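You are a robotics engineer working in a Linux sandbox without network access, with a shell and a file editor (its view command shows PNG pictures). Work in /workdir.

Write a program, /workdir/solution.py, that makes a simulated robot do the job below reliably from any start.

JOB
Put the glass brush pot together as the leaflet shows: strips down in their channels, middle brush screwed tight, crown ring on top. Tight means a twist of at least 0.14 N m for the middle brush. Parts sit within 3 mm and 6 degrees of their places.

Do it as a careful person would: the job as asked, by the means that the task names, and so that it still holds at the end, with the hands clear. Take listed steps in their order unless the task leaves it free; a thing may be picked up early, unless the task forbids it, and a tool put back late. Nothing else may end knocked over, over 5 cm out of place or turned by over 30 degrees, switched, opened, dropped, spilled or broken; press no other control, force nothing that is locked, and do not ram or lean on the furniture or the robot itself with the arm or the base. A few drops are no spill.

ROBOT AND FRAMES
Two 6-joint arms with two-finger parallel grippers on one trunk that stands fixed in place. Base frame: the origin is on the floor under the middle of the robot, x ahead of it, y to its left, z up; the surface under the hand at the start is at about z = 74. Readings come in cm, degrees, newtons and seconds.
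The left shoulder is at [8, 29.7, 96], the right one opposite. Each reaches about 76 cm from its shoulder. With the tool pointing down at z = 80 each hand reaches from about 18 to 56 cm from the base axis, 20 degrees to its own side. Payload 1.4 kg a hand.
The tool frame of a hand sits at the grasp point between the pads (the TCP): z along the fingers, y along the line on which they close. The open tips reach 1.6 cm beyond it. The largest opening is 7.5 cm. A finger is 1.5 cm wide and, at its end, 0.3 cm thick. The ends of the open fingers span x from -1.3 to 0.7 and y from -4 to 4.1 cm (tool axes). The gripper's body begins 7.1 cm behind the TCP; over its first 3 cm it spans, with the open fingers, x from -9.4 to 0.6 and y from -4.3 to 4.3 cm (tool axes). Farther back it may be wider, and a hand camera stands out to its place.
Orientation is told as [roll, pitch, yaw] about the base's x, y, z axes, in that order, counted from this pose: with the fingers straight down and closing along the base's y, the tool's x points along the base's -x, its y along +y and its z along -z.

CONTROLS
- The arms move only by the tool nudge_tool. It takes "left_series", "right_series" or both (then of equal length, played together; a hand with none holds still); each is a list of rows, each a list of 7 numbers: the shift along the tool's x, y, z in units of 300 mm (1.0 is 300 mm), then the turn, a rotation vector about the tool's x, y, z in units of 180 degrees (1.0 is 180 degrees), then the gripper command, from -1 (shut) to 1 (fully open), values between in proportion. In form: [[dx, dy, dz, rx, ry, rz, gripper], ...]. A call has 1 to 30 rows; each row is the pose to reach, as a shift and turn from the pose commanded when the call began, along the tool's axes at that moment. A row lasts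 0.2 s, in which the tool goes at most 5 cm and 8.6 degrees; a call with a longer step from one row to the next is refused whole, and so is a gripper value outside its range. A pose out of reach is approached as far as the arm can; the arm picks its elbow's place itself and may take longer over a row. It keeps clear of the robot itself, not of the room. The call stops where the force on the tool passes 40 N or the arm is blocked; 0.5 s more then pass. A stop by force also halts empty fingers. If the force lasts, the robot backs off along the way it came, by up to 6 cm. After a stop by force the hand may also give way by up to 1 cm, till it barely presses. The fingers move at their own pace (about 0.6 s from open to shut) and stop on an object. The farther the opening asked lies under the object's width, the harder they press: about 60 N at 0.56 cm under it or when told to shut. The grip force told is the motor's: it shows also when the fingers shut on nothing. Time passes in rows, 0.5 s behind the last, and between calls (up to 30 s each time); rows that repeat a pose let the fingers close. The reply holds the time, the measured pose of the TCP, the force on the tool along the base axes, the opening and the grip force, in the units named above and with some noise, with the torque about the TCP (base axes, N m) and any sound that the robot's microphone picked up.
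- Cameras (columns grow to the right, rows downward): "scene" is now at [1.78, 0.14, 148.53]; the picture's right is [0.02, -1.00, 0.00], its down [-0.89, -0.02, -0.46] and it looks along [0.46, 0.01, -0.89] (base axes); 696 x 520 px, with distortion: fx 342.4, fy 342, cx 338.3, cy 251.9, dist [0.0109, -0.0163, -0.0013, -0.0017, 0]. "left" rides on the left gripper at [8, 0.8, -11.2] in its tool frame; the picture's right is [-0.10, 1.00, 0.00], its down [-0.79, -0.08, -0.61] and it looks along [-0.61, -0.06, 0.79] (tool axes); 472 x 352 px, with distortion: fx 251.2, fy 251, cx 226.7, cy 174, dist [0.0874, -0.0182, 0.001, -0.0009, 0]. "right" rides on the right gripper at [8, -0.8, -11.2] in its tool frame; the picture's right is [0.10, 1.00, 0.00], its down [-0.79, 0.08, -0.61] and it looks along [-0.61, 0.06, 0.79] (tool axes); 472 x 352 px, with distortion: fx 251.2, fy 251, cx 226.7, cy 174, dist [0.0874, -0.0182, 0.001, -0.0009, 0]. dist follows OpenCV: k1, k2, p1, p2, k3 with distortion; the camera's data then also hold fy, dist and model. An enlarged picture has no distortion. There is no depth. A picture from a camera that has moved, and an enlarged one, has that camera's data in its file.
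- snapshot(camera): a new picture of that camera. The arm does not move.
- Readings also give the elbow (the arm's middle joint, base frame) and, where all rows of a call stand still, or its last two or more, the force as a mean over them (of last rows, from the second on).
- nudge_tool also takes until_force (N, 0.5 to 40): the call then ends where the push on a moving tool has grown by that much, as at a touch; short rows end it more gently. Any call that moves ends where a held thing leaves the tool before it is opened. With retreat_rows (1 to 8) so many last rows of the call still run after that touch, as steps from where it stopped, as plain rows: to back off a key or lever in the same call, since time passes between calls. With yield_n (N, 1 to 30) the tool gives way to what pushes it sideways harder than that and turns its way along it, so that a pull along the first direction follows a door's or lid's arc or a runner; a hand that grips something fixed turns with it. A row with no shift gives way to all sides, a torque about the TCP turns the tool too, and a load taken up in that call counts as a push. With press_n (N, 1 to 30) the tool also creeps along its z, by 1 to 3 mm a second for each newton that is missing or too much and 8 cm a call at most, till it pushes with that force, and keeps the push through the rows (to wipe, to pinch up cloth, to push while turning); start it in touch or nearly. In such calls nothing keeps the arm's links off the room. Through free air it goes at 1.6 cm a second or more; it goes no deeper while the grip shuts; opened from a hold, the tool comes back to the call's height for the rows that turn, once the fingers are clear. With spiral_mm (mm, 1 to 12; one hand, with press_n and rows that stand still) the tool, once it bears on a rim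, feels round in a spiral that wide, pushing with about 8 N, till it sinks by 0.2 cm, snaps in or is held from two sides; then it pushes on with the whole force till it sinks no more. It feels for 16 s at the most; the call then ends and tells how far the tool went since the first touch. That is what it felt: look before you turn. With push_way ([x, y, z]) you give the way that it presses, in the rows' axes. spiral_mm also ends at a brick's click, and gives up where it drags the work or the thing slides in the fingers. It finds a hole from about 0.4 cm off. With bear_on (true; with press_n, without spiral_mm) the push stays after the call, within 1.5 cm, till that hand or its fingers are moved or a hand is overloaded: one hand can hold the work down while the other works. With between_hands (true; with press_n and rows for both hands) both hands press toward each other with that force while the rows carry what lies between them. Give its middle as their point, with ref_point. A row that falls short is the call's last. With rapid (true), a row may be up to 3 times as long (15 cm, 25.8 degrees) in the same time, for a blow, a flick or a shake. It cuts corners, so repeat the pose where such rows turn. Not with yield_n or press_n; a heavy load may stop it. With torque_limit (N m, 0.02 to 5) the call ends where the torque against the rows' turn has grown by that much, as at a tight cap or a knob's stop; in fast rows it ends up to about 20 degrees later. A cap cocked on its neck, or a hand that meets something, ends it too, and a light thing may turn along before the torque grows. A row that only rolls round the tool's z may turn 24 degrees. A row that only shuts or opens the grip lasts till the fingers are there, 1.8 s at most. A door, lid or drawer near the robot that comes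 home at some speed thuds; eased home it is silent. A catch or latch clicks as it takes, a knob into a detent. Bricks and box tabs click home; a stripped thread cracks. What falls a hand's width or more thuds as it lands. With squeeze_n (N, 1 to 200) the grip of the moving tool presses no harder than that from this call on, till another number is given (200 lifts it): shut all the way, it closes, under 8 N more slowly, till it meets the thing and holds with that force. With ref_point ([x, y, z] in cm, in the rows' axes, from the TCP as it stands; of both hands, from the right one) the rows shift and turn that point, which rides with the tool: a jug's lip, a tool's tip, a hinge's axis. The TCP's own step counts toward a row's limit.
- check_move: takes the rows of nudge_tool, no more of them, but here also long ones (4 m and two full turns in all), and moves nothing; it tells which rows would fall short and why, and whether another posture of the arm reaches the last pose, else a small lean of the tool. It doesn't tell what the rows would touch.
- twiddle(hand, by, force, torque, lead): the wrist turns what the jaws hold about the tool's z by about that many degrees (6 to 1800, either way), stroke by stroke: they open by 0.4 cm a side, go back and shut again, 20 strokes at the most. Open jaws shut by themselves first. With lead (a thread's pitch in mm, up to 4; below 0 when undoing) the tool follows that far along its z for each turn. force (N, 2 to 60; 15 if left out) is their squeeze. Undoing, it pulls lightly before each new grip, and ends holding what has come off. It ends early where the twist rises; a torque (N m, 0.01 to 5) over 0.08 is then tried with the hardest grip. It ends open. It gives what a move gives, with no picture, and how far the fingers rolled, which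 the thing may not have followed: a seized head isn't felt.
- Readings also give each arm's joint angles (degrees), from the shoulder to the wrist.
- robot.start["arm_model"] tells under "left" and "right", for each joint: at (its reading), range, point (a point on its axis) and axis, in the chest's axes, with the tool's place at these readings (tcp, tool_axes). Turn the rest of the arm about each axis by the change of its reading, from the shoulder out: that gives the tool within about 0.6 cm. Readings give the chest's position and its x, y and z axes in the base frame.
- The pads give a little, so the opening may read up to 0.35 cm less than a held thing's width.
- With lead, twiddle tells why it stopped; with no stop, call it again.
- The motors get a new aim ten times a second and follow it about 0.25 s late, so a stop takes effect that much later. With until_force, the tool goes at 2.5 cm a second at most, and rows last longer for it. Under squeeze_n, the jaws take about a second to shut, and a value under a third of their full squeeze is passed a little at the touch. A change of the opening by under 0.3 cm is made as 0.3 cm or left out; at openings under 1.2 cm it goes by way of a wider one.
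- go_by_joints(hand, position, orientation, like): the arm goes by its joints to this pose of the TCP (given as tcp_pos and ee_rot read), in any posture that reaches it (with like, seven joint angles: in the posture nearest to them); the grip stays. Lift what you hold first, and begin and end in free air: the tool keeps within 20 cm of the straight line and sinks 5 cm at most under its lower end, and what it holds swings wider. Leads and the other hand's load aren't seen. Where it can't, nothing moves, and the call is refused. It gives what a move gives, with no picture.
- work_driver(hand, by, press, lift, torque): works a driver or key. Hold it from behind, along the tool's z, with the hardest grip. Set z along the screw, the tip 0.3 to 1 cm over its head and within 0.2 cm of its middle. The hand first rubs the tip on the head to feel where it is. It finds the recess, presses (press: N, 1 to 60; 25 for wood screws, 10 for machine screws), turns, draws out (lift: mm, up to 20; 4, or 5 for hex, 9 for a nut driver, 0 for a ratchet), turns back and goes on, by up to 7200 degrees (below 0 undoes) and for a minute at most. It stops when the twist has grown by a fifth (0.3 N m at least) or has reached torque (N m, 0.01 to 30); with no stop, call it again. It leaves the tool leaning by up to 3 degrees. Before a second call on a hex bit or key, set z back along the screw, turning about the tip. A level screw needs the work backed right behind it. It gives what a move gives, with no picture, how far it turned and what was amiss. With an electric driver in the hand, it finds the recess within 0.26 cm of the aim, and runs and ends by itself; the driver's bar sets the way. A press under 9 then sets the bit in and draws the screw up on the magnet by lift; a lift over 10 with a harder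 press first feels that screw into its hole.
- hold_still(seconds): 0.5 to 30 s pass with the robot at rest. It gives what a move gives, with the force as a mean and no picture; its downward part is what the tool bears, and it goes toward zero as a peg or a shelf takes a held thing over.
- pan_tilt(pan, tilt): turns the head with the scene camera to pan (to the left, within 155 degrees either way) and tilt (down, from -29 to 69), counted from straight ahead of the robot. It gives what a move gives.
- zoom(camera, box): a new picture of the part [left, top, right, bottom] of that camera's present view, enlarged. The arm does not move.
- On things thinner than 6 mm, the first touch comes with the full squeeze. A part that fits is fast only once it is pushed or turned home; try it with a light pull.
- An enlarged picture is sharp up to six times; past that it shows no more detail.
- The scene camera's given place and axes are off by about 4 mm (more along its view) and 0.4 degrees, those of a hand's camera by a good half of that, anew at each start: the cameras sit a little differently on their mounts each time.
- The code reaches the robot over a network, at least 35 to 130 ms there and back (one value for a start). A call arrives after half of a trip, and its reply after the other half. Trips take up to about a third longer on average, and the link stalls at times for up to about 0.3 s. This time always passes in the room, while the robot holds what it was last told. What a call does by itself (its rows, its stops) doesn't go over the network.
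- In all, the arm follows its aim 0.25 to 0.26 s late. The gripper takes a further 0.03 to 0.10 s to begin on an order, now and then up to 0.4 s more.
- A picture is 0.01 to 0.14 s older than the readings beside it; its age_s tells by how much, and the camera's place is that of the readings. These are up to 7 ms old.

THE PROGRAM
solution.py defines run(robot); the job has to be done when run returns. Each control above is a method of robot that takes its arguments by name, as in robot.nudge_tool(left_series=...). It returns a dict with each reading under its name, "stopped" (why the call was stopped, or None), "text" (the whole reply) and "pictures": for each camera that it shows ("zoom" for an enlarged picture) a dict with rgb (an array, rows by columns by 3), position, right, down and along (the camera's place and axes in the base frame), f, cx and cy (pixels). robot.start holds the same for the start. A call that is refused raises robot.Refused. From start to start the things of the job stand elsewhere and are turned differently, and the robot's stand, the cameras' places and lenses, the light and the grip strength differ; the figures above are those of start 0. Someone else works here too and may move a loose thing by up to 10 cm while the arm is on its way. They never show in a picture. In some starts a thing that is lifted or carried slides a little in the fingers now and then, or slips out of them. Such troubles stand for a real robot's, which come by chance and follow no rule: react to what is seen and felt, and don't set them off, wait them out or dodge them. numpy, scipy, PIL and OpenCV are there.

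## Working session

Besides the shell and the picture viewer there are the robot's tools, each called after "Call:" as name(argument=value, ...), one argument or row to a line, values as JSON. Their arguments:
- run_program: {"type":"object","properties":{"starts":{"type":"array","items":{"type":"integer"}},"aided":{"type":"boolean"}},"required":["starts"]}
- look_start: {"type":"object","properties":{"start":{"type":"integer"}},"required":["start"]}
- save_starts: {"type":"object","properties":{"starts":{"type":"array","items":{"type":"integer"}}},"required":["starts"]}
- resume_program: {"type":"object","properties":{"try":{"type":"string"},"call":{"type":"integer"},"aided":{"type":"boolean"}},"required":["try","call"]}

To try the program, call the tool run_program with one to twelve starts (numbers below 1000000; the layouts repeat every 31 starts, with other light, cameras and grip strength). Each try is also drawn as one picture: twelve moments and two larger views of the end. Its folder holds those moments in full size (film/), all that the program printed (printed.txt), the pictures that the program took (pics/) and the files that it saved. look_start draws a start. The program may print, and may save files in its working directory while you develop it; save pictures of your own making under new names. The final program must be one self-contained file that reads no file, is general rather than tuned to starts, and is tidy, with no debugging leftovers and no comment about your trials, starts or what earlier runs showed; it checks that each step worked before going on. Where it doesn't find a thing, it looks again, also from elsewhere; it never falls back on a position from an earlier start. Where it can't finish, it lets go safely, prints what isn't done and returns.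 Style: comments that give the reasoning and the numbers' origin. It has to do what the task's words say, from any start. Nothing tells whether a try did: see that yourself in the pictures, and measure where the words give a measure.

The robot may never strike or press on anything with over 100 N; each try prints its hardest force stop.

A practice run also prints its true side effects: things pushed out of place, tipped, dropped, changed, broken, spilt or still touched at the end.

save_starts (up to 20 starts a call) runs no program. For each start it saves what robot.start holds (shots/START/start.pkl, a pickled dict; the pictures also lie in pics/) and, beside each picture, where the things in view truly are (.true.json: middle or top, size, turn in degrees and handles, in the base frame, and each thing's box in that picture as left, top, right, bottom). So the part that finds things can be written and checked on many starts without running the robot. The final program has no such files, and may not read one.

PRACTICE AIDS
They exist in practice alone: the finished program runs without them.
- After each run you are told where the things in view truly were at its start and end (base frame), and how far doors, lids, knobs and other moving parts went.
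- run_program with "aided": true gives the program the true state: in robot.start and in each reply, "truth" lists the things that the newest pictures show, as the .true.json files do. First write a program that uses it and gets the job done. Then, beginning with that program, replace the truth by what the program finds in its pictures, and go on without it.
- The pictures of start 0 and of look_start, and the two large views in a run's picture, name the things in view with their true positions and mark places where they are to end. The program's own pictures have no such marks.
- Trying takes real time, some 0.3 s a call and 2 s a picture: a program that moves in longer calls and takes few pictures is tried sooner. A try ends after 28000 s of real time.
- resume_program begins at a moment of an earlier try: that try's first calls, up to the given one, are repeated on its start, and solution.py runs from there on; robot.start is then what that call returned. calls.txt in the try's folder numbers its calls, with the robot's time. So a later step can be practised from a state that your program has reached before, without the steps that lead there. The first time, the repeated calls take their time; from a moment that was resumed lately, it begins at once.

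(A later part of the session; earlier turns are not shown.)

Call:
run_program(
  starts=[0,1,2,5,6,12,16,18],
  aided=true,
)

```text
start 0: the program ran to its end; ended at 844 s after 526 calls; force stops 0; side effects: none; picture: runs/017_start0/film.png
truly, at the start (base frame, cm): brush pot middle [41.4, 1.9, 82.1], turned 83.0 degrees; brush strip middle [34.2, 29.6, 75.5], turned -11.0 degrees; brush strip middle [51.4, 45.3, 75.1], turned -67.0 degrees; brush strip middle [24.8, 14.1, 75.7], turned -112.0 degrees; brush strip middle [29.8, 33.4, 75.9], turned -172.0 degrees; brush strip middle [60.5, 27.2, 75.6], turned 179.0 degrees; brush strip middle [37.0, 45.0, 75.1], turned 109.0 degrees; crown ring middle [49.0, -35.4, 75.9], turned -70.0 degrees; middle brush middle [25.4, -21.5, 76.5], turned -11.0 degrees; strip tray middle [42.6, 26.8, 76.2], turned -84.0 degrees
truly, at the end (base frame, cm): brush pot middle [41.4, 1.9, 82.1], turned 83.0 degrees; brush strip middle [38.0, -2.6, 82.3], turned 143.0 degrees; brush strip middle [46.9, 1.1, 82.3], turned -97.0 degrees; brush strip middle [39.3, 7.0, 82.3], turned 23.0 degrees; brush strip middle [35.9, 2.7, 82.3], turned 83.0 degrees; brush strip middle [44.8, 6.4, 82.3], turned -37.0 degrees; brush strip middle [43.6, -3.3, 82.3], turned -157.0 degrees; crown ring middle [41.4, 1.8, 87.7], turned 122.0 degrees; middle brush middle [41.4, 1.9, 83.5], turned -47.0 degrees; ring tray middle [47.9, -36.7, 76.7], turned -92.0 degrees; strip tray middle [42.6, 26.8, 76.2], turned -84.0 degrees
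Setback: the way is out of reach.
Setback: the strip isn't where it was.
The brush pot is put together.

start 1: the program ran to its end; ended at 2638 s after 1397 calls; force stops 0; side effects: pot strip on the floor; picture: runs/017_start1/film.png
truly, at the start (base frame, cm): brush pot middle [52.2, -15.3, 82.1], turned -172.0 degrees; brush strip middle [53.1, 14.0, 75.5], turned 161.0 degrees; brush strip middle [44.5, 22.0, 77.0], turned 82.0 degrees; brush strip middle [58.9, -2.0, 75.8], turned -130.0 degrees; brush strip middle [33.1, 16.0, 75.1], turned 169.0 degrees; brush strip middle [58.6, 26.9, 75.7], turned 80.0 degrees; brush strip middle [46.6, 0.4, 75.7], turned -88.0 degrees; crown ring middle [53.6, -44.6, 75.9], turned -89.0 degrees; middle brush middle [31.7, -37.8, 76.6], turned 150.0 degrees; ring tray middle [49.6, -43.1, 76.7], turned -89.0 degrees
truly, at the end (base frame, cm): brush pot middle [52.2, -15.3, 82.1], turned -172.0 degrees; brush strip middle [57.4, -17.5, 82.3], turned -112.0 degrees; brush strip middle [51.4, -9.8, 82.3], turned 8.0 degrees; brush strip middle [41.7, 72.3, 1.1], turned -27.0 degrees; brush strip middle [56.5, -11.8, 82.3], turned -52.0 degrees; brush strip middle [46.9, -13.3, 82.3], turned 68.0 degrees; brush strip middle [47.7, -18.7, 82.3], turned 128.0 degrees; crown ring middle [53.6, -44.6, 75.9], turned -89.0 degrees; middle brush middle [31.7, -37.8, 76.6], turned 150.0 degrees; ring tray middle [49.6, -43.1, 76.7], turned -89.0 degrees
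Setback: no strip is within reach.
Setback: no strip is within reach.
Setback: no strip is within reach.
Setback: no strip is within reach.
Setback: no strip is within reach.
Setback: no strip is within reach.
Setback: no strip is within reach.
Setback: no strip is within reach.
Setback: the left camera finds no place to look from.
Setback: no strip is within reach.
Setback: no strip is within reach.
Setback: no strip is within reach.
Setback: no strip is within reach.
Setback: no strip is within reach.
Setback: no strip is within reach.
Setback: no strip is within reach.
Setback: no strip is within reach.
Setback: no strip is within reach.
Setback: no strip is within reach.
Setback: the right camera finds no place to look from.
Setback: no strip is within reach.
Not done: strips down in their channels; middle brush on its post; middle brush tight; crown ring on top.

start 2: the program ran to its end; ended at 2611 s after 1429 calls; force stops 0; side effects: pot strip on the floor; picture: runs/017_start2/film.png
truly, at the start (base frame, cm): brush pot middle [52.2, -20.4, 82.1], turned -88.0 degrees; brush strip middle [69.7, 9.6, 75.8], turned 83.0 degrees; brush strip middle [55.9, 27.4, 75.1], turned 82.0 degrees; brush strip middle [45.2, -0.5, 75.1], turned 69.0 degrees; brush strip middle [37.5, 14.1, 75.5], turned -14.0 degrees; brush strip middle [60.6, -6.0, 75.7], turned -14.0 degrees; brush strip middle [55.3, 16.8, 76.1], turned -113.0 degrees; crown ring middle [49.4, -49.7, 75.9], turned -99.0 degrees; middle brush middle [36.6, -37.8, 82.1], turned -80.0 degrees; strip tray middle [48.5, 14.0, 76.2], turned -102.0 degrees
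truly, at the end (base frame, cm): brush pot middle [52.2, -20.4, 82.1], turned -88.0 degrees; brush strip middle [46.6, -20.6, 82.3], turned 92.0 degrees; brush strip middle [57.8, -20.2, 82.3], turned -88.0 degrees; brush strip middle [55.1, -25.1, 82.3], turned -148.0 degrees; brush strip middle [54.9, -15.5, 82.3], turned -28.0 degrees; brush strip middle [48.6, 77.7, 1.5], turned -63.0 degrees; brush strip middle [49.2, -15.6, 82.3], turned 32.0 degrees; crown ring middle [49.4, -49.7, 75.9], turned -99.0 degrees; middle brush middle [36.6, -37.8, 82.1], turned -80.0 degrees; ring tray middle [45.7, -47.6, 76.7], turned -99.0 degrees
Setback: the fingers closed to 0.0 cm on something 3.1 cm wide.
Setback: no strip is within reach.
Setback: no strip is within reach.
Setback: no strip is within reach.
Setback: no strip is within reach.
Setback: no strip is within reach.
Setback: no strip is within reach.
Setback: no strip is within reach.
Setback: no strip is within reach.
Setback: no strip is within reach.
Setback: no strip is within reach.
Setback: no strip is within reach.
Setback: no strip is within reach.
Setback: no strip is within reach.
Setback: no strip is within reach.
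Setback: no strip is within reach.
Setback: no strip is within reach.
Setback: no strip is within reach.
Setback: no strip is within reach.
Setback: no strip is within reach.
Setback: no strip is within reach.
Not done: strips down in their channels; middle brush on its post; middle brush tight; crown ring on top.

start 5: the program ran to its end; ended at 2365 s after 1284 calls; force stops 0; side effects: pot strip on the floor; picture: runs/017_start5/film.png
truly, at the start (base frame, cm): brush pot middle [44.5, -0.5, 82.1], turned -1.0 degrees; brush strip middle [42.0, 33.3, 76.1], turned 133.0 degrees; brush strip middle [49.8, 44.0, 75.1], turned -127.0 degrees; brush strip middle [52.1, 32.2, 76.1], turned 120.0 degrees; brush strip middle [62.1, 25.4, 75.8], turned -11.0 degrees; brush strip middle [38.1, 22.6, 76.1], turned 153.0 degrees; brush strip middle [52.7, 23.8, 75.5], turned -25.0 degrees; crown ring middle [51.0, -45.3, 75.9], turned 66.0 degrees; middle brush middle [31.1, -28.3, 76.5], turned -39.0 degrees; strip tray middle [48.7, 25.8, 76.2], turned -107.0 degrees
truly, at the end (base frame, cm): brush pot middle [44.5, -0.5, 82.1], turned -1.0 degrees; brush strip middle [39.7, 2.4, 82.3], turned 59.0 degrees; brush strip middle [39.6, -3.2, 82.3], turned 119.0 degrees; brush strip middle [44.4, -6.1, 82.3], turned 179.0 degrees; brush strip middle [50.2, 84.3, 1.1], turned -149.0 degrees; brush strip middle [44.5, 5.1, 82.3], turned -1.0 degrees; brush strip middle [49.4, 2.2, 82.3], turned -61.0 degrees; crown ring middle [51.0, -45.3, 75.9], turned 66.0 degrees; middle brush middle [31.1, -28.3, 76.5], turned -39.0 degrees; ring tray middle [51.3, -43.2, 76.7], turned -95.0 degrees
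Setback: the strip isn't where it was.
Setback: no strip is within reach.
Setback: no strip is within reach.
Setback: no strip is within reach.
Setback: no strip is within reach.
Setback: no strip is within reach.
Setback: no strip is within reach.
Setback: no strip is within reach.
Setback: no strip is within reach.
Setback: no strip is within reach.
Setback: no strip is within reach.
Setback: the strip isn't where it was.
Setback: no strip is within reach.
Setback: no strip is within reach.
Setback: no strip is within reach.
Setback: no strip is within reach.
Setback: no strip is within reach.
Setback: no strip is within reach.
Setback: no strip is within reach.
Setback: no strip is within reach.
Setback: the right camera finds no place to look from.
Not done: strips down in their channels; middle brush on its post; middle brush tight; crown ring on top.

start 6: the program ran to its end; ended at 917 s after 519 calls; force stops 0; side effects: none; picture: runs/017_start6/film.png
truly, at the start (base frame, cm): brush pot middle [43.2, -0.9, 82.1], turned -155.0 degrees; brush strip middle [49.0, 43.4, 75.6], turned -80.0 degrees; brush strip middle [35.8, 43.3, 75.9], turned -124.0 degrees; brush strip middle [32.9, 6.1, 75.5], turned 111.0 degrees; brush strip middle [64.6, 41.8, 75.1], turned 2.0 degrees; brush strip middle [47.5, 35.2, 76.1], turned -2.0 degrees; brush strip middle [50.9, 17.7, 75.8], turned -97.0 degrees; crown ring middle [53.6, -28.9, 75.9], turned -12.0 degrees; middle brush middle [32.0, -22.7, 76.5], turned -20.0 degrees; strip tray middle [48.5, 29.0, 76.2], turned -90.0 degrees; ring tray middle [52.2, -29.0, 76.7], turned -78.0 degrees
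truly, at the end (base frame, cm): brush pot middle [43.2, -0.9, 82.1], turned -155.0 degrees; brush strip middle [40.8, 4.1, 82.3], turned 25.0 degrees; brush strip middle [46.4, 3.7, 82.3], turned -35.0 degrees; brush strip middle [40.0, -5.5, 82.3], turned 145.0 degrees; brush strip middle [45.7, -6.0, 82.3], turned -155.0 degrees; brush strip middle [48.8, -1.3, 82.3], turned -95.0 degrees; brush strip middle [37.6, -0.4, 82.3], turned 85.0 degrees; crown ring middle [43.3, -0.8, 87.7], turned 86.0 degrees; middle brush middle [43.2, -0.9, 83.5], turned 103.0 degrees
Setback: no free way for the left arm.
Setback: the fingers closed to 0.0 cm on something 1.0 cm wide.
The brush pot is put together.

start 12: the program ran to its end; ended at 1865 s after 1111 calls; force stops 0; side effects: pot strip is still touched; picture: runs/017_start12/film.png
truly, at the start (base frame, cm): brush pot middle [59.8, -6.8, 82.1], turned 55.0 degrees; brush strip middle [38.0, 29.5, 75.1], turned -177.0 degrees; brush strip middle [56.1, 28.6, 75.5], turned -27.0 degrees; brush strip middle [59.8, 14.1, 76.5], turned 17.0 degrees; brush strip middle [43.6, 21.3, 75.5], turned -18.0 degrees; brush strip middle [71.9, 37.0, 75.6], turned -22.0 degrees; brush strip middle [38.2, 9.8, 75.1], turned 14.0 degrees; crown ring middle [57.7, -41.6, 75.9], turned -40.0 degrees; middle brush middle [36.8, -38.1, 76.5], turned 168.0 degrees; strip tray middle [54.7, 23.4, 76.2], turned -89.0 degrees
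truly, at the end (base frame, cm): brush pot middle [59.8, -6.8, 82.1], turned 55.0 degrees; brush strip middle [60.3, -1.2, 82.3], turned -5.0 degrees; brush strip middle [64.4, -10.0, 82.3], turned -125.0 degrees; brush strip middle [54.8, -9.3, 82.3], turned 115.0 degrees; brush strip middle [64.9, -4.4, 82.3], turned -65.0 degrees; brush strip middle [55.3, -3.6, 82.3], turned 55.0 degrees; crown ring middle [57.7, -41.6, 75.9], turned -40.0 degrees; middle brush middle [36.8, -38.1, 76.5], turned 168.0 degrees
Setback: no strip is within reach.
Setback: no strip is within reach.
Setback: the left camera finds no place to look from.
Setback: no strip is within reach.
Setback: no strip is within reach.
Setback: no strip is within reach.
Setback: no strip is within reach.
Setback: no strip is within reach.
Setback: no strip is within reach.
Setback: no strip is within reach.
Setback: no strip is within reach.
Setback: no strip is within reach.
Setback: no strip is within reach.
Setback: no strip is within reach.
Setback: no strip is within reach.
Setback: no strip is within reach.
Setback: no strip is within reach.
Setback: no strip is within reach.
Setback: no strip is within reach.
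Setback: the strip isn't where it was.
Setback: no strip is within reach.
Not done: strips down in their channels; middle brush on its post; middle brush tight; crown ring on top.

start 16: the program ran to its end; ended at 866 s after 541 calls; force stops 0; side effects: none; picture: runs/017_start16/film.png
truly, at the start (base frame, cm): brush pot middle [57.8, -6.0, 82.1], turned 119.0 degrees; brush strip middle [54.6, 26.5, 75.5], turned 11.0 degrees; brush strip middle [70.9, 34.2, 75.1], turned 13.0 degrees; brush strip middle [55.9, 10.4, 75.1], turned 10.0 degrees; brush strip middle [37.5, 29.4, 75.1], turned 178.0 degrees; brush strip middle [64.0, 32.6, 76.1], turned 7.0 degrees; brush strip middle [43.3, 15.6, 75.6], turned 93.0 degrees; crown ring middle [55.1, -37.4, 75.9], turned -105.0 degrees; middle brush middle [44.0, -26.7, 82.1], turned -105.0 degrees; ring tray middle [51.6, -34.9, 76.7], turned -105.0 degrees; strip tray middle [53.5, 29.0, 76.2], turned -90.0 degrees
truly, at the end (base frame, cm): brush pot middle [57.8, -6.0, 82.1], turned 119.0 degrees; brush strip middle [62.8, -3.3, 82.3], turned -61.0 degrees; brush strip middle [53.0, -3.2, 82.3], turned 59.0 degrees; brush strip middle [53.0, -8.8, 82.3], turned 119.0 degrees; brush strip middle [58.0, -0.4, 82.3], turned -1.0 degrees; brush strip middle [62.7, -8.8, 82.3], turned -121.0 degrees; brush strip middle [57.7, -11.6, 82.3], turned 179.0 degrees; crown ring middle [57.9, -6.1, 87.7], turned -13.0 degrees; middle brush middle [57.8, -6.0, 83.5], turned -36.0 degrees; ring tray middle [51.7, -34.9, 76.7], turned -105.0 degrees
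The brush pot is put together.

start 18: the program ran to its end; ended at 770 s after 497 calls; force stops 1, the hardest at 40 N; side effects: pot strip on the floor; pot strip on the floor; picture: runs/017_start18/film.png
truly, at the start (base frame, cm): brush pot middle [57.1, -11.0, 82.1], turned -164.0 degrees; brush strip middle [67.4, 26.8, 75.5], turned -5.0 degrees; brush strip middle [44.2, 24.9, 75.5], turned -14.0 degrees; brush strip middle [37.4, 21.7, 75.1], turned 173.0 degrees; brush strip middle [43.1, 8.2, 75.6], turned -87.0 degrees; brush strip middle [55.6, 19.1, 75.5], turned 168.0 degrees; brush strip middle [65.9, 3.4, 75.1], turned -26.0 degrees; crown ring middle [52.3, -51.7, 75.9], turned -90.0 degrees; middle brush middle [48.1, -34.4, 76.5], turned 94.0 degrees; strip tray middle [55.5, 23.4, 76.2], turned -90.0 degrees
truly, at the end (base frame, cm): brush pot middle [57.1, -11.0, 82.1], turned -164.0 degrees; brush strip middle [12.9, 71.5, 1.1], turned -178.0 degrees; brush strip middle [61.0, -7.0, 82.3], turned -44.0 degrees; brush strip middle [55.6, -5.6, 82.3], turned 16.0 degrees; brush strip middle [53.2, -14.9, 82.3], turned 136.0 degrees; brush strip middle [34.4, 38.5, 1.5], turned 5.0 degrees; brush strip middle [67.5, 2.7, 75.1], turned -41.0 degrees; crown ring middle [52.3, -51.7, 75.9], turned -90.0 degrees; middle brush middle [48.1, -34.4, 76.5], turned 94.0 degrees; ring tray middle [53.9, -48.3, 76.7], turned -86.0 degrees
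Setback: the strip missed its place.
Setback: no strip is within reach.
Setback: no strip is within reach.
Setback: the fingers closed to 0.0 cm on something 1.0 cm wide.
Setback: no strip is within reach.
Setback: no strip is within reach.
Setback: no strip is within reach.
Setback: no strip is within reach.
Setback: no strip is within reach.
Setback: no strip is within reach.
Setback: no strip is within reach.
Setback: no strip is within reach.
Setback: no strip is within reach.
Setback: no strip is within reach.
Setback: no strip is within reach.
Setback: no strip is within reach.
Setback: no strip is within reach.
Setback: no strip is within reach.
Setback: no strip is within reach.
Setback: no strip is within reach.
Setback: no strip is within reach.
Not done: strips down in their channels; middle brush on its post; middle brush tight; crown ring on top.
```

```bash
cd /workdir; ls; ls runs | tail -20; wc -l src/*.py
```

```text
dev
k0.py
mk.sh
mont.py
pics
py
runs
shots
solution.py
src
src_bak1
start0
t.py
view
014_start2
014_start3
015_start12
015_start16
015_start2
015_start3
016_start0
016_start1
016_start14
016_start5
016_start6
016_start7
017_start0
017_start1
017_start12
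017_start16
017_start18
017_start2
017_start5
017_start6
   184 src/a_geometry.py
   173 src/b_arm.py
   407 src/c_vision.py
   246 src/d_parts.py
   263 src/e_rig.py
   344 src/f_survey.py
   216 src/g_plan.py
   292 src/h_job.py
  2125 total
```

```bash
cd /workdir; cat src/h_job.py
```

```text
# ---------------------------------------------------------------- the job

# The stop on torque counts from the start of a stroke, where the reading is off by up to 0.1 N m;
# 0.3 leaves the 0.14 that is asked for well behind even then.
TIGHT = 0.3
FUMBLES = 3  # a part that has failed to go in so often as it is held gets a fresh start on the table


class Job:
    """The steps of the leaflet, each checked before the next."""

    def __init__(self, robot):
        self.bench = Bench()
        self.rig = Rig(robot, self.bench)
        self.surveyor, self.planner = Surveyor(self.rig), Planner(self.rig)
        self.attempt = None  # the tool's pose that the present step is after
        self.fumbles = 0     # how often the part now held has been tried
        self.undone = ["strips down in their channels", "middle brush on its post", "middle brush tight", "crown ring on top"]

    def do(self):
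        self.persist(self.surveyor.settle_in, 3)
        # These two are in the arms' way from the start.
        for part in (BRUSH, RING):
            self.persist(lambda: self.surveyor.update(part, 1), 3)
        for step, setbacks in ((lambda: self.fit_all(STRIP), 20), (lambda: self.fit_all(BRUSH), 8),
                               (self.tighten, 4), (lambda: self.fit_all(RING), 8)):
            self.persist(step, setbacks)
            self.undone.pop(0)

    def persist(self, step, setbacks):
        """Do a step, mending so many setbacks on the way."""
        for count in range(setbacks + 1):
            try:
                if count:
                    self.draw_back()
                return step()
            except Setback as why:
                print(f"Setback: {why}.")
                if count == setbacks:
                    raise
                if self.attempt is not None:
                    self.planner.mishaps.append(self.attempt)
                    self.attempt = None

    @property
    def holder(self):
        return next((arm for arm in self.rig.arms if arm.part), None)

    def draw_back(self):
        """After a setback: lift a held part clear, take empty hands off what they are at, and park them."""
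        rig = self.rig
        for arm in sorted(rig.arms, key=lambda arm: arm.part is not None):
            if arm.part:
                self.lift(arm, 0)
            elif arm.engaged:
                self.let_go(arm)
        for arm in rig.arms:
            if self.holder and not arm.part:
                rig.travel(arm, arm.parked)

    def take(self, hold, thing, rough=False):
        """Close a hand on a thing, which lies on the table or is in the other hand."""
        rig, arm, part = self.rig, hold.arm, thing.part
        self.attempt, arm.opening = thing.pose @ hold.pose, hold.opening
        rig.travel(arm, arm.solve(self.attempt @ shift(z=-STANDOFF)))
        # A last look from close by takes out the arm's errors, and shows whether the thing is still there.
        pictures = [rig.picture(arm, thing.corners, 2.0)]
        giver = rig.other(arm)
        covariance = carried(spread(0.35, 3), shift(*part.middle))
        if giver.part:
            pictures.append(rig.picture(None, thing.corners, 2.0))
            covariance = carried(spread(0.5, (3, 8, 3)), inverse(giver.grasp))
        found = self.surveyor.recognise(part, pictures, thing.pose, covariance, thing, slack=0.3)
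        if found.share < 0.45 * part.clear or (not giver.part and part.apart(found.pose, thing.pose) > 1.8):
            raise Setback(f"the {part.name} isn't where it was")
        # A rough grip turns the strip as it closes; a hard one would flip it away.
        self.close_on(arm, found.pose @ hold.pose, (0.7 if rough else hold.width, hold.width), 20 if rough else 200)
        arm.part, arm.grasp, giver.part = part, inverse(hold.pose), None

    def close_on(self, arm, tool, widths, squeeze):
        """From the standoff, go in along the fingers and shut them on something between two widths."""
        rig, arm.engaged = self.rig, True
        rig.reach(arm, tool @ shift(z=-2.5), (0.25, 0.2, 0.5))
        rig.reach(arm, tool, 0.15, pace=1.0)
        rig.grip(arm, 0, squeeze_n=squeeze)
        # The pads give by up to 0.35.
        if not widths[0] - 0.5 < arm.gap < widths[1] + 0.35:
            raise Setback(f"the fingers closed to {arm.gap:.1f} cm on something {widths[1]:.1f} cm wide")

    def let_go(self, arm, by=1.2):
        """Open the fingers a little and draw them back."""
        arm.part = None
        if arm.opening == 0:
            self.rig.grip(arm, arm.gap + by + 0.2)
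        arm.engaged = False
        self.rig.line(arm, arm.tool @ shift(z=-STANDOFF))

    def lift(self, arm, height):
        """Raise the held part by that much, and in any case off the table and out of the pot."""
        held = Thing(arm.part, arm.tool @ arm.grasp)
        clear = Pot.RIM + (Pot.POST if arm.part is not STRIP else 0) + HOVER if self.bench.in_pot(held) else TABLE + 5
        height = max(height, clear - held.corners[:, Z].min())
        if height > 0.3 and self.rig.line(arm, shift(z=height) @ arm.tool):
            raise Setback(f"the {arm.part.name} didn't come along")

    def pick_up(self, part, free):
        """Take the loose part that is easiest to get to one of the free seats, and tell which seat that is."""
        for _ in range(part.count + 2):
            self.surveyor.update(part, len(free) if part is STRIP else 1)
            choice = self.planner.choose(part, free)
            if choice:
                self.fetch(*choice[:2])
                return choice[2]
            choice = part is STRIP and self.planner.choose_roughly()
            if not choice:
                break
            self.fetch(*choice, rough=True)
            self.lay_down()
        # Perhaps they were seen wrongly: next time they are searched for anew.
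        self.bench.loose = [thing for thing in self.bench.loose if thing.part is not part]
        raise Setback(f"no {part.name} is within reach")

    def fetch(self, thing, hold, rough=False):
        self.rig.travel(self.rig.other(hold.arm), self.rig.other(hold.arm).parked)
        try:
            self.take(hold, thing, rough)
        finally:
            self.bench.loose.remove(thing)
        self.fumbles = FUMBLES if rough else 0
        self.lift(hold.arm, LIFT)

    def pass_on(self, free, wanted):
        """Give the held part to the other hand, which takes it by a grip that suits a seat better."""
        rig, giver = self.rig, self.holder
        pose, hold = self.planner.meeting(giver, free, wanted)
        rig.travel(giver, giver.solve(pose @ inverse(giver.grasp)))
        self.take(hold, Thing(giver.part, giver.tool @ giver.grasp))
        self.let_go(giver, 2.0)
        rig.travel(giver, giver.parked)

    def lay_down(self):
        rig, arm = self.rig, self.holder
        tool = self.planner.resting_place(arm)
        rig.travel(arm, arm.solve(shift(z=LIFT) @ tool))
        rig.line(arm, tool, pace=1.0)
        self.let_go(arm)

    def fit_all(self, part):
        """Fill the part's seats. Which are filled is never taken on trust, but seen anew after each part."""
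        for _ in range(3 * part.count + 2):
            free = self.surveyor.find_seated(part)
            if not free:
                return
            # What is round may go on at any of its turns.
            free = free if part is STRIP else list(range(len(part.seats)))
            wanted = None if self.holder else self.pick_up(part, free)
            self.fumbles += 1
            choice = None
            if self.fumbles <= FUMBLES:
                choice = self.planner.seat_for(self.holder, free, wanted)
                for _ in range(2 if part is STRIP else 0):
                    if not choice:
                        self.pass_on(free, wanted)
                        choice = self.planner.seat_for(self.holder, free, wanted)
            if choice:
                self.put_in(self.holder, self.bench.pot.pose @ part.seats[choice[0]], choice[1])
            else:
                self.lay_down()
        raise Setback(f"the {part.name} doesn't stay in its place")

    def line_up(self, arm, entry):
        """Bring the part to 0.6 cm above its entry, and on the seat's axis as two cameras see it."""
        goal, tolerance = shift(z=0.6) @ entry, np.r_[arm.part.capture, 0.25]
        for _ in range(5):
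            self.rig.reach(arm, goal @ inverse(arm.grasp), 0.7 * tolerance, pace=0.7)
            miss = to_twist(inverse(goal) @ self.surveyor.see_held(arm, (MEASURED, GRIPPED, SLID))[0].pose)
            if (abs(miss) < np.r_[1.3 * tolerance, np.radians((1.5, 1.5, 2.5))]).all():
                return
        raise Setback(f"the {arm.part.name} doesn't come to rest over its place")

    def enter(self, arm, entry):
        """Lower the lined-up part about 2 cm past its entry, and tell whether it has gone in."""
        rig, part, grasp = self.rig, arm.part, arm.grasp

        def offset():
            return (inverse(entry) @ arm.tool @ grasp)[:3, 3]

        # A joint that sticks takes the part aside, so it is steered in short steps till it is caught.
        # Should it stand on the rim instead, these steps press the soft arm on with 6 N at most.
        for _ in range(8):
            *aside, height = offset()
            if height < -0.25:
                break
            down = 0.4 if height > 0.55 or (np.abs(aside) < 1.3 * np.array(part.capture)).all() else 0.0
            rig.steer(arm, shift(z=height - down) @ entry @ inverse(grasp))
        else:
            return False
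        # A strip may bind where its taper ends; a second push then takes it through.
        for _ in range(2):
            if offset()[Z] > -1.3 and rig.line(arm, shift(z=-2.2) @ entry @ inverse(grasp), 0.6):
                return False
        seen = (inverse(entry) @ self.surveyor.see_held(arm, (GRIPPED, SLID))[0].pose)[:3, 3]
        if seen[Z] > -1.1 or (abs(seen[:2]) > part.astray).any():
            return False
        # The grasp was measured better while all of the part was in view.
        arm.grasp = grasp
        return True

    def put_in(self, arm, seat, release):
        """Enter the part, lower it to the release height and let it slide home."""
        rig, part = self.rig, arm.part
        self.attempt, entry = seat @ inverse(arm.grasp), shift(z=part.entry) @ seat
        rig.travel(arm, arm.solve(shift(z=HOVER) @ entry @ inverse(arm.grasp)))
        # Hand and part hide more of the rim than their models say; a pot that is elsewhere gives next to no match.
        pot = self.surveyor.pot_now(0.2)
        if pot is None or distance(pot, self.bench.pot.pose)[0] > 0.3:
            raise Setback("the pot has been moved")
        for _ in range(2):
            self.surveyor.measure_grasp(arm, seat)
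            self.line_up(arm, entry)
            if self.enter(arm, entry):
                break
            self.lift(arm, 0)
        else:
            raise Setback(f"the {part.name} missed its place")
        if rig.line(arm, shift(z=release + BRUSH.THREAD * (part is BRUSH)) @ seat @ inverse(arm.grasp), 1.0):
            raise Setback(f"the {part.name} met something on its way in")
        self.let_go(arm)
        self.bench.seated.append(Thing(part, seat))
        self.attempt = None

    def tighten(self):
        """Turn the knob clockwise stroke by stroke, till a stroke with a fresh grip is stopped by the torque at once.

        A hand can't stand upright over the pot, so it goes round the post's axis aslant.
        """
        rig, pot = self.rig, self.bench.pot.pose
        brush = next(thing for thing in self.bench.seated if thing.part is BRUSH)
        rig.park()
        arm, tools = self.planner.stroke(brush)
        span, width = 10 * (len(tools) - 1), BRUSH.grips.widths[0]

        def go_round(degrees, down, pace, **options):
            start, lead = arm.tool, arm.aim - arm.joints
            stopped = rig.glide(arm, lambda shares: lead + arm.solve(
                pot @ shift(z=-down * np.minimum(4 * shares, 1)) @ spin(Z, degrees * shares) @ inverse(pot) @ start), pace, **options)
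            return stopped, distance(start, arm.tool)[1]

        self.attempt, arm.opening = tools[0], width + 2.4
        rig.travel(arm, arm.solve(tools[0] @ shift(z=-STANDOFF)))
        self.close_on(arm, tools[0], (width, width), 25)
        # The thread is about three turns long; five are allowed for.
        for _ in range(5 * 360 // span):
            # Aimed 0.3 lower, the soft arm bears on the thread with about 1 N.
            stopped, turned = go_round(-span, 0.3, 3, torque_limit=TIGHT)
            if stopped and "torque" not in stopped:
                raise Setback(f"the hand was stopped as it turned the knob ({stopped})")
            # The soft wrist winds up by as much as 15 degrees before the twist is reached.
            if stopped and turned < 20:
                break
            rig.grip(arm, width + 2.4)
            go_round(turned, 0, 6)
            rig.reach(arm, tools[0], 0.2)
            rig.grip(arm, 0)
        else:
            raise Setback("the middle brush doesn't get tight")
        self.let_go(arm, 2.2)
        self.attempt = None
        self.surveyor.find_seated(BRUSH)
        if not any(thing.part is BRUSH and thing.pose[Z, 3] < Pot.RIM + Pot.FLOOR + 0.25 for thing in self.bench.seated):
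            raise Setback("the middle brush is tight before it is down")

    def wind_up(self):
        """Leave nothing in the hands, and the hands clear of everything."""
        for step in (self.draw_back, self.lay_down, self.rig.park):
            try:
                if self.holder or step != self.lay_down:
                    step()
            except Setback as why:
                print(f"Setback: {why}.")


def run(robot):
    job = Job(robot)
    try:
        job.do()
        print("The brush pot is put together.")
    except Setback:
        job.wind_up()
        print("Not done: " + "; ".join(job.undone) + ".")
```

```bash
cd /workdir; cat src/a_geometry.py src/b_arm.py
```

```text
"""Put the glass brush pot together: six strips, the middle brush, the crown ring.

The arms are soft and their readings are off by degrees, while a strip has half a millimetre
of play in its channel. So everything rests on sight: models of the parts are fitted to the
edges in enlarged pictures, the pot serves as the target on which cameras and arms are
calibrated, and each part is lined up over its place with two cameras at once.

Lengths are in cm and angles in degrees, poses are 4 x 4 matrices in the base frame, and a
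twist is a small change of a pose along its own axes: three shifts (cm), three turns (rad).
"""
from functools import cached_property

import cv2
import numpy as np
from scipy.linalg import block_diag
from scipy.optimize import least_squares, linear_sum_assignment
from scipy.sparse.csgraph import dijkstra
from scipy.spatial import ConvexHull
from scipy.spatial.transform import Rotation

X, Y, Z = 0, 1, 2
UP = np.array([0.0, 0.0, 1.0])
TABLE = 74.0


class Setback(Exception):
    """A step went wrong in a way that a fresh look and another attempt may mend."""


# ---------------------------------------------------------------- poses (all work on stacks)

def shift(x=0.0, y=0.0, z=0.0):
    place = np.stack(np.broadcast_arrays(x, y, z), -1)
    pose = np.tile(np.eye(4), place.shape[:-1] + (1, 1))
    pose[..., :3, 3] = place
    return pose


def spin(axis, degrees):
    angle = np.radians(degrees)
    pose = np.tile(np.eye(4), np.shape(angle) + (1, 1))
    i, j = (axis + 1) % 3, (axis + 2) % 3
    pose[..., i, i] = pose[..., j, j] = np.cos(angle)
    pose[..., j, i] = np.sin(angle)
    pose[..., i, j] = -np.sin(angle)
    return pose


def frame(axes, place):
    pose = shift(*np.moveaxis(np.asarray(place, float), -1, 0))
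    pose[..., :3, :3] = axes
    return pose


def inverse(pose):
    axes = np.swapaxes(pose[..., :3, :3], -1, -2)
    return frame(axes, -(axes @ pose[..., :3, 3:])[..., 0])


def placed(pose, points):
    """The n x 3 points as each pose of the stack carries them."""
    return np.asarray(points) @ np.swapaxes(pose[..., :3, :3], -1, -2) + pose[..., None, :3, 3]


def from_twist(twist):
    return frame(Rotation.from_rotvec(twist[..., 3:].reshape(-1, 3)).as_matrix().reshape(twist.shape[:-1] + (3, 3)),
                 twist[..., :3])


def to_twist(pose):
    return np.concatenate([pose[..., :3, 3], Rotation.from_matrix(pose[..., :3, :3]).as_rotvec()], -1)


def between(a, b, shares):
    """Poses on the straight way from a to b."""
    return a @ from_twist(np.multiply.outer(shares, to_twist(inverse(a) @ b)))


def distance(a, b):
    """How far two poses are apart, in cm and in degrees."""
    step = inverse(a) @ b
    cosine = (np.trace(step[..., :3, :3], axis1=-2, axis2=-1) - 1) / 2
    return length(step[..., :3, 3]), np.degrees(np.arccos(np.clip(cosine, -1, 1)))


def length(vectors):
    return np.linalg.norm(vectors, axis=-1)


def unit(vectors):
    return vectors / np.maximum(length(vectors), 1e-9)[..., None]


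def spread(cm, degrees):
    """Covariance of a twist from its standard deviations (one number or one per axis each)."""
    return np.diag(np.r_[np.broadcast_to(cm, 3), np.radians(np.broadcast_to(degrees, 3))] ** 2)


def carried(covariance, pose):
    """A twist's covariance, told along the axes of a frame in which its own frame has this pose."""
    adjoint = np.zeros((6, 6))
    adjoint[:3, :3] = adjoint[3:, 3:] = pose[:3, :3]
    adjoint[:3, 3:] = np.cross(pose[:3, 3], pose[:3, :3].T).T
    return adjoint @ covariance @ adjoint.T


def beads(start, end, radius, count):
    """A row of equal balls (x, y, z, radius): the stuff that moving bodies are modelled of."""
    return np.c_[np.linspace(start, end, count), np.full(count, radius)]


def placed_balls(pose, balls):
    middles = placed(pose, balls[..., :3])
    return np.concatenate([middles, np.broadcast_to(balls[..., 3:], middles.shape[:-1] + (1,))], -1)


def ball_gap(balls, others):
    """Least gap between two (stacks of) sets of balls."""
    a, b = balls[..., :3], others[..., :3]
    square = (a * a).sum(-1)[..., None] + (b * b).sum(-1)[..., None, :] - 2 * a @ np.swapaxes(b, -1, -2)
    return (np.sqrt(np.maximum(square, 0)) - balls[..., 3:] - others[..., None, :, 3]).min((-1, -2))


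class Block:
    """A box between two corners; if turned, the tube that it sweeps about z, with x as the radius."""

    def __init__(self, low, high, turned=False, pose=np.eye(4)):
        self.low, self.high, self.turned, self.pose = np.array(low, float), np.array(high, float), turned, pose

    def at(self, pose):
        return Block(self.low, self.high, self.turned, pose @ self.pose)

    def corners(self):
        if self.turned:
            own = placed(spin(Z, np.arange(0, 360, 15)), [(self.high[X], 0, z) for z in (self.low[Z], self.high[Z])])
        else:
            own = np.stack(np.meshgrid(*zip(self.low, self.high)), -1)
        return placed(self.pose, own.reshape(-1, 3))

    def gap(self, points):
        """Distance from the surface, below zero inside."""
        x, y, z = np.moveaxis((points - self.pose[:3, 3]) @ self.pose[:3, :3], -1, 0)
        axes = ((X, np.sqrt(x * x + y * y)), (Z, z)) if self.turned else ((X, x), (Y, y), (Z, z))
        beyond = [np.maximum(self.low[axis] - value, value - self.high[axis]) for axis, value in axes]
        return np.sqrt(sum(np.maximum(b, 0) ** 2 for b in beyond)) + np.minimum(np.maximum.reduce(beyond), 0)

    def hides(self, points, sights):
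        """Does the box lie on the way from the points along their sight lines?"""
        sights = np.where(abs(sights) < 1e-6, 1e-6, sights)
        near, far = (self.low - points) / sights, (self.high - points) / sights
        return np.maximum(np.minimum(near, far).max(-1), 0) < np.maximum(near, far).min(-1)

    def patches(self, spacing):
        """Bits of the surface: their middles, and their normals with the area as length."""
        size, found = self.high - self.low, []
        counts = np.maximum(np.round(size / spacing), 1).astype(int)
        ticks = [low + (np.arange(n) + 0.5) * span / n for low, span, n in zip(self.low, size, counts)]
        for axis in (X, Z) if self.turned else (X, Y, Z):
            for sign, level in ((-1, self.low[axis]), (1, self.high[axis])):
                grid = np.stack(np.meshgrid(*ticks[:axis], [level], *ticks[axis + 1:]), -1).reshape(-1, 3)
                for point in grid:
                    area = sign * np.eye(3)[axis] * np.prod(np.delete(size / counts, axis))
                    if not self.turned:
                        found.append((point, area))
                    elif point[X] > 0:
                        count = max(6, round(2 * np.pi * point[X] / spacing))
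                        turns = spin(Z, np.arange(count) * 360 / count)[:, :3, :3]
                        found += zip(turns @ point, turns @ area * 2 * np.pi * point[X] / count)
        points, areas = map(np.array, zip(*found))
        return placed(self.pose, points), areas @ self.pose[:3, :3].T


def tube(inner, outer, bottom, top):
    """A solid cylinder has inner = -outer."""
    return Block((inner, -0.5, bottom), (outer, 0.5, top), turned=True)


def room(blocks, balls, floor=TABLE):
    """Least gap between (a stack of) sets of balls and the blocks or the table."""
    middles = balls[..., :3].astype(np.float32)
    gaps = middles[..., 2] - floor
    for block in blocks:
        gaps = np.minimum(gaps, block.gap(middles))
    return (gaps - balls[..., 3]).min(-1)

# ---------------------------------------------------------------- the arms

# Link lengths and joint ranges are those of robot.start["arm_model"], with both arms' angles
# counted the same way round and zero where the upper arm stands upright and the tool points down.
UPPER_ARM, FOREARM, WRIST_DROP = 26.4, (24.5, 0.0, 6.0), 7.4
TOOL_DOWN = np.diag([-1.0, 1.0, -1.0, 1.0])
TCP_FROM_WRIST = np.array([4.4, 0.0, 16.63])
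JOINT_LOW = np.array([-100.0, -88.0, -88.0, -178.0, -88.0, -118.0])
JOINT_HIGH = np.array([100.0, 118.0, 85.0, -2.0, 88.0, 118.0])
REACH_PER_DEGREE = np.array([1.0, 0.9, 0.7, 0.5, 0.45, 0.25])  # cm that each joint moves the hand at most
OPEN = 7.5       # largest opening
PLAY = 0.13      # the first joint truly lags its reading by about this much, either way
FINGERTIP = 1.6  # how far the tips reach beyond the TCP

# The hand as balls, in tool axes, measured on side views of it. A finger is a triangular plate
# with its straight edge at x = 0.65, 0.3 thick at the tip and 2.4 at its root; y counts from its pad.
FINGER = np.vstack([
    beads((0.4, 0.2, 1.35), (-0.3, 0.2, 1.35), 0.25, 3),
    beads((0.4, 0.25, 0.85), (-0.8, 0.25, 0.85), 0.28, 4),
    beads((0.35, 0.3, 0.2), (-1.4, 0.3, 0.2), 0.33, 4),
    beads((0.3, 0.35, -0.55), (-2.1, 0.35, -0.55), 0.4, 4),
    beads((0.2, 0.45, -1.4), (-2.8, 0.45, -1.4), 0.5, 4),
    beads((0.0, 0.7, -2.6), (-3.7, 0.7, -2.6), 0.75, 4),
    beads((-0.3, 1.0, -4.1), (-5.2, 1.0, -4.1), 1.05, 4),
    beads((-0.5, 1.25, -6.3), (-8.5, 1.25, -6.3), 1.4, 5)])
PALM = np.vstack([beads((-0.7, y, -8.3), (-8.3, y, -8.3), 1.55, 4) for y in (-3.0, 0.0, 3.0)] + [
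    beads((-4.4, 0, -12.0), (-4.4, 0, -16.0), 3.2, 2),
    beads((-0.5, 0, -12.2), (6.0, 0, -12.2), 1.0, 5),  # the camera's stalk
    [(8.5, 0, -12.2, 2.4), (-8.5, 0, -10.2, 1.8)]])
LINKS = (beads((0, 0, 5), (0, 0, UPPER_ARM), 4.8, 4),
         beads((5, 0, 6), (22, 0, 6), 4.2, 4),
         np.array([(0, 0, 0, 4.6), (4.5, 0, -2.5, 4.0), (5.5, 0, -7.4, 4.4)]))


def hand_balls(opening):
    finger = FINGER + np.multiply.outer(opening, [[0, 0.5, 0, 0]])
    return np.concatenate([finger, finger * [1, -1, 1, 1], np.broadcast_to(PALM, np.shape(opening) + PALM.shape)], -2)


def own_gap(balls):
    """Gap between an arm's hand and its upper arm and elbow, whose balls are a centimetre too big there."""
    return ball_gap(balls[..., :6, :], balls[..., 11:, :]) + 1


def link_poses(joints):
    """Upper arm, forearm, wrist and tool in the frame of the arm's foot."""
    q = np.moveaxis(joints, -1, 0)
    upper = spin(Z, q[0]) @ shift(x=2.0) @ spin(Y, q[1])
    fore = upper @ shift(z=UPPER_ARM) @ spin(Y, q[2])
    wrist = fore @ shift(*FOREARM) @ spin(Y, q[3])
    tool = wrist @ shift(z=-WRIST_DROP) @ spin(X, q[4]) @ spin(Z, q[5]) @ TOOL_DOWN @ shift(*TCP_FROM_WRIST)
    return upper, fore, wrist, tool


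def joints_for(tool):
    """Inverse of link_poses, elbow up (the only posture that the ranges allow); NaN out of reach."""
    x, y, z = np.moveaxis(tool[..., :3, 3] - tool[..., :3, :3] @ TCP_FROM_WRIST, -1, 0)
    swing = np.arctan2(y, x)
    rest = spin(Z, -np.degrees(swing)) @ tool @ TOOL_DOWN
    pitch = (np.arctan2(rest[..., 0, 2], rest[..., 2, 2]) + 4.2) % (2 * np.pi) - 4.2
    lean = np.arcsin(np.clip(-rest[..., 1, 2], -1, 1))
    roll = np.arctan2(rest[..., 1, 0], rest[..., 1, 1])
    out = np.hypot(x, y) - 2.0 + WRIST_DROP * np.sin(pitch)
    up = z + WRIST_DROP * np.cos(pitch)
    forearm = length(FOREARM)
    cosine = (out ** 2 + up ** 2 - UPPER_ARM ** 2 - forearm ** 2) / (2 * UPPER_ARM * forearm)
    bend = np.arccos(np.where(abs(cosine) < 1, cosine, np.nan))
    shoulder = np.arctan2(out, up) - np.arctan2(forearm * np.sin(bend), UPPER_ARM + forearm * cosine)
    elbow = bend - np.arctan2(FOREARM[0], FOREARM[2])
    return np.degrees(np.stack([swing, shoulder, elbow, pitch - shoulder - elbow, lean, roll], -1))


def joint_room(joints):
    """Degrees left to the nearest end of a range; the stretched elbow (-76) counts as one."""
    room = np.minimum(joints - JOINT_LOW, JOINT_HIGH - joints).min(-1)
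    return np.nan_to_num(np.minimum(room, (joints[..., 2] + 76) / 3), nan=-90.0)


class Arm:
    """One arm: what it reads, what it was told, and where it truly is."""

    # What calibration solves for, with the sizes that the robot's description lets one expect:
    # joint zeros, the camera's mount, the arm's foot, sag of the three lifting joints per cm of
    # lever, and the play in the first joint (the only one that gravity doesn't hold to one side).
    ERRORS = np.r_[0.8, 0.8, 1.0, 3.0, 3.0, 3.5, [0.25] * 3, [0.005] * 3, [0.45] * 3, 0.014, 0.014, 0.006,
                   0.01, 0.01, 0.03, 0.08]

    def __init__(self, name, start):
        self.name = name
        self.side = 1 if name == "left" else -1
        self.foot = shift(6.0, 30.0 * self.side, 96.0)
        self.errors = np.zeros(len(self.ERRORS))
        self.sightings = []
        self.joints = None
        self.play = 0.0                 # -1 .. 1: the side of its play that the first joint lies on
        self.read(start)
        self.aim = self.joints.copy()   # the commanded joints; no reading tells them
        self.opening = OPEN             # commanded
        self.part = self.grasp = None   # the part held, and its pose in the tool's frame
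        self.engaged = False            # the fingers are round something, or on their way to it
        self.mount = inverse(self.as_read(self.joints)) @ camera_pose(start["pictures"][name])
        # Swung outward and drawn in, the arm hides nothing of the table from the head.
        self.parked = np.array([50.0 * self.side, -15.0, 10.0, -20.0, 0.0, 0.0])

    def read(self, reply):
        turn = Rotation.from_euler("xyz", reply[self.name + "_ee_rot"], degrees=True).as_matrix()
        joints = joints_for(inverse(self.foot) @ frame(turn, reply[self.name + "_tcp_pos"]) @ TOOL_DOWN)
        if self.joints is not None:
            self.play = np.clip(self.play + (joints[0] - self.joints[0]) / PLAY, -1, 1)
        self.joints = joints
        self.force = np.array(reply[self.name + "_contact_force"])
        self.torque = np.array(reply[self.name + "_wrist_torque"])
        self.gap = reply[self.name + "_finger_gap"]

    def as_read(self, joints):
        return self.foot @ link_poses(joints)[3]

    def true_joints(self, joints, errors, play):
        true = joints + errors[:6]
        pitch = np.radians(np.cumsum(true[..., 1:4], -1))
        hand = -15 * np.sin(pitch[..., 2])
        fore = hand / 2 + FOREARM[0] * np.cos(pitch[..., 1])
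        whole = fore + UPPER_ARM * np.sin(pitch[..., 0])
        true[..., 1:4] += errors[18:21] * np.stack([whole, fore, hand], -1)
        true[..., 0] -= (PLAY + errors[21]) * play
        return true

    def links(self, joints, play=0.0, errors=None):
        errors = self.errors if errors is None else errors
        foot = self.foot @ from_twist(errors[12:18])
        return [foot @ link for link in link_poses(self.true_joints(joints, errors, play))]

    @property
    def tool(self):
        return self.links(self.joints, self.play)[3]

    def camera(self, joints, play=0.0, errors=None):
        errors = self.errors if errors is None else errors
        return self.links(joints, play, errors)[3] @ self.mount @ from_twist(errors[6:12])

    def solve(self, tool, play=0.0):
        """The joint readings at which the tool truly has this pose."""
        true = joints_for(inverse(self.foot @ from_twist(self.errors[12:18])) @ tool)
        guess = true - self.errors[:6]
        return guess + true - self.true_joints(guess, self.errors, play)

    def balls(self, joints, opening=None, load=None):
        """The arm as balls; load is more balls in the tool's frame."""
        hand = hand_balls(self.gap if opening is None else opening)
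        bodies = LINKS + (hand if load is None else np.vstack([hand, load]),)
        return np.concatenate([placed_balls(*pair) for pair in zip(self.links(joints), bodies)], -2)

    @property
    def load(self):
        return None if self.part is None else placed_balls(self.grasp, self.part.balls)

    def calibrate(self, picture, pot, seen, covariance):
        """Take in one more sighting of the pot by the hand's camera, and solve for the errors anew."""
        # The floor is what this model of the arm leaves unexplained.
        weight = np.linalg.cholesky(np.linalg.inv(covariance + spread(0.05, 0.1))).T
        self.sightings.append((picture.joints, picture.play, inverse(picture.pose) @ seen, weight, pot))
        joints, plays, views, weights, pots = map(np.array, zip(*self.sightings))

        def misfit(scaled):
            miss = to_twist(inverse(pots) @ self.camera(joints, plays, scaled * self.ERRORS) @ views)
            miss = (weights @ miss[..., None])[..., 0]
            # Softened beyond three deviations, so that one false fit can't bend the whole.
            return np.r_[(miss / (1 + (length(miss)[:, None] / 6) ** 2) ** 0.25).ravel(), scaled]

        answer = least_squares(misfit, self.errors / self.ERRORS)
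        self.errors = answer.x * self.ERRORS
```

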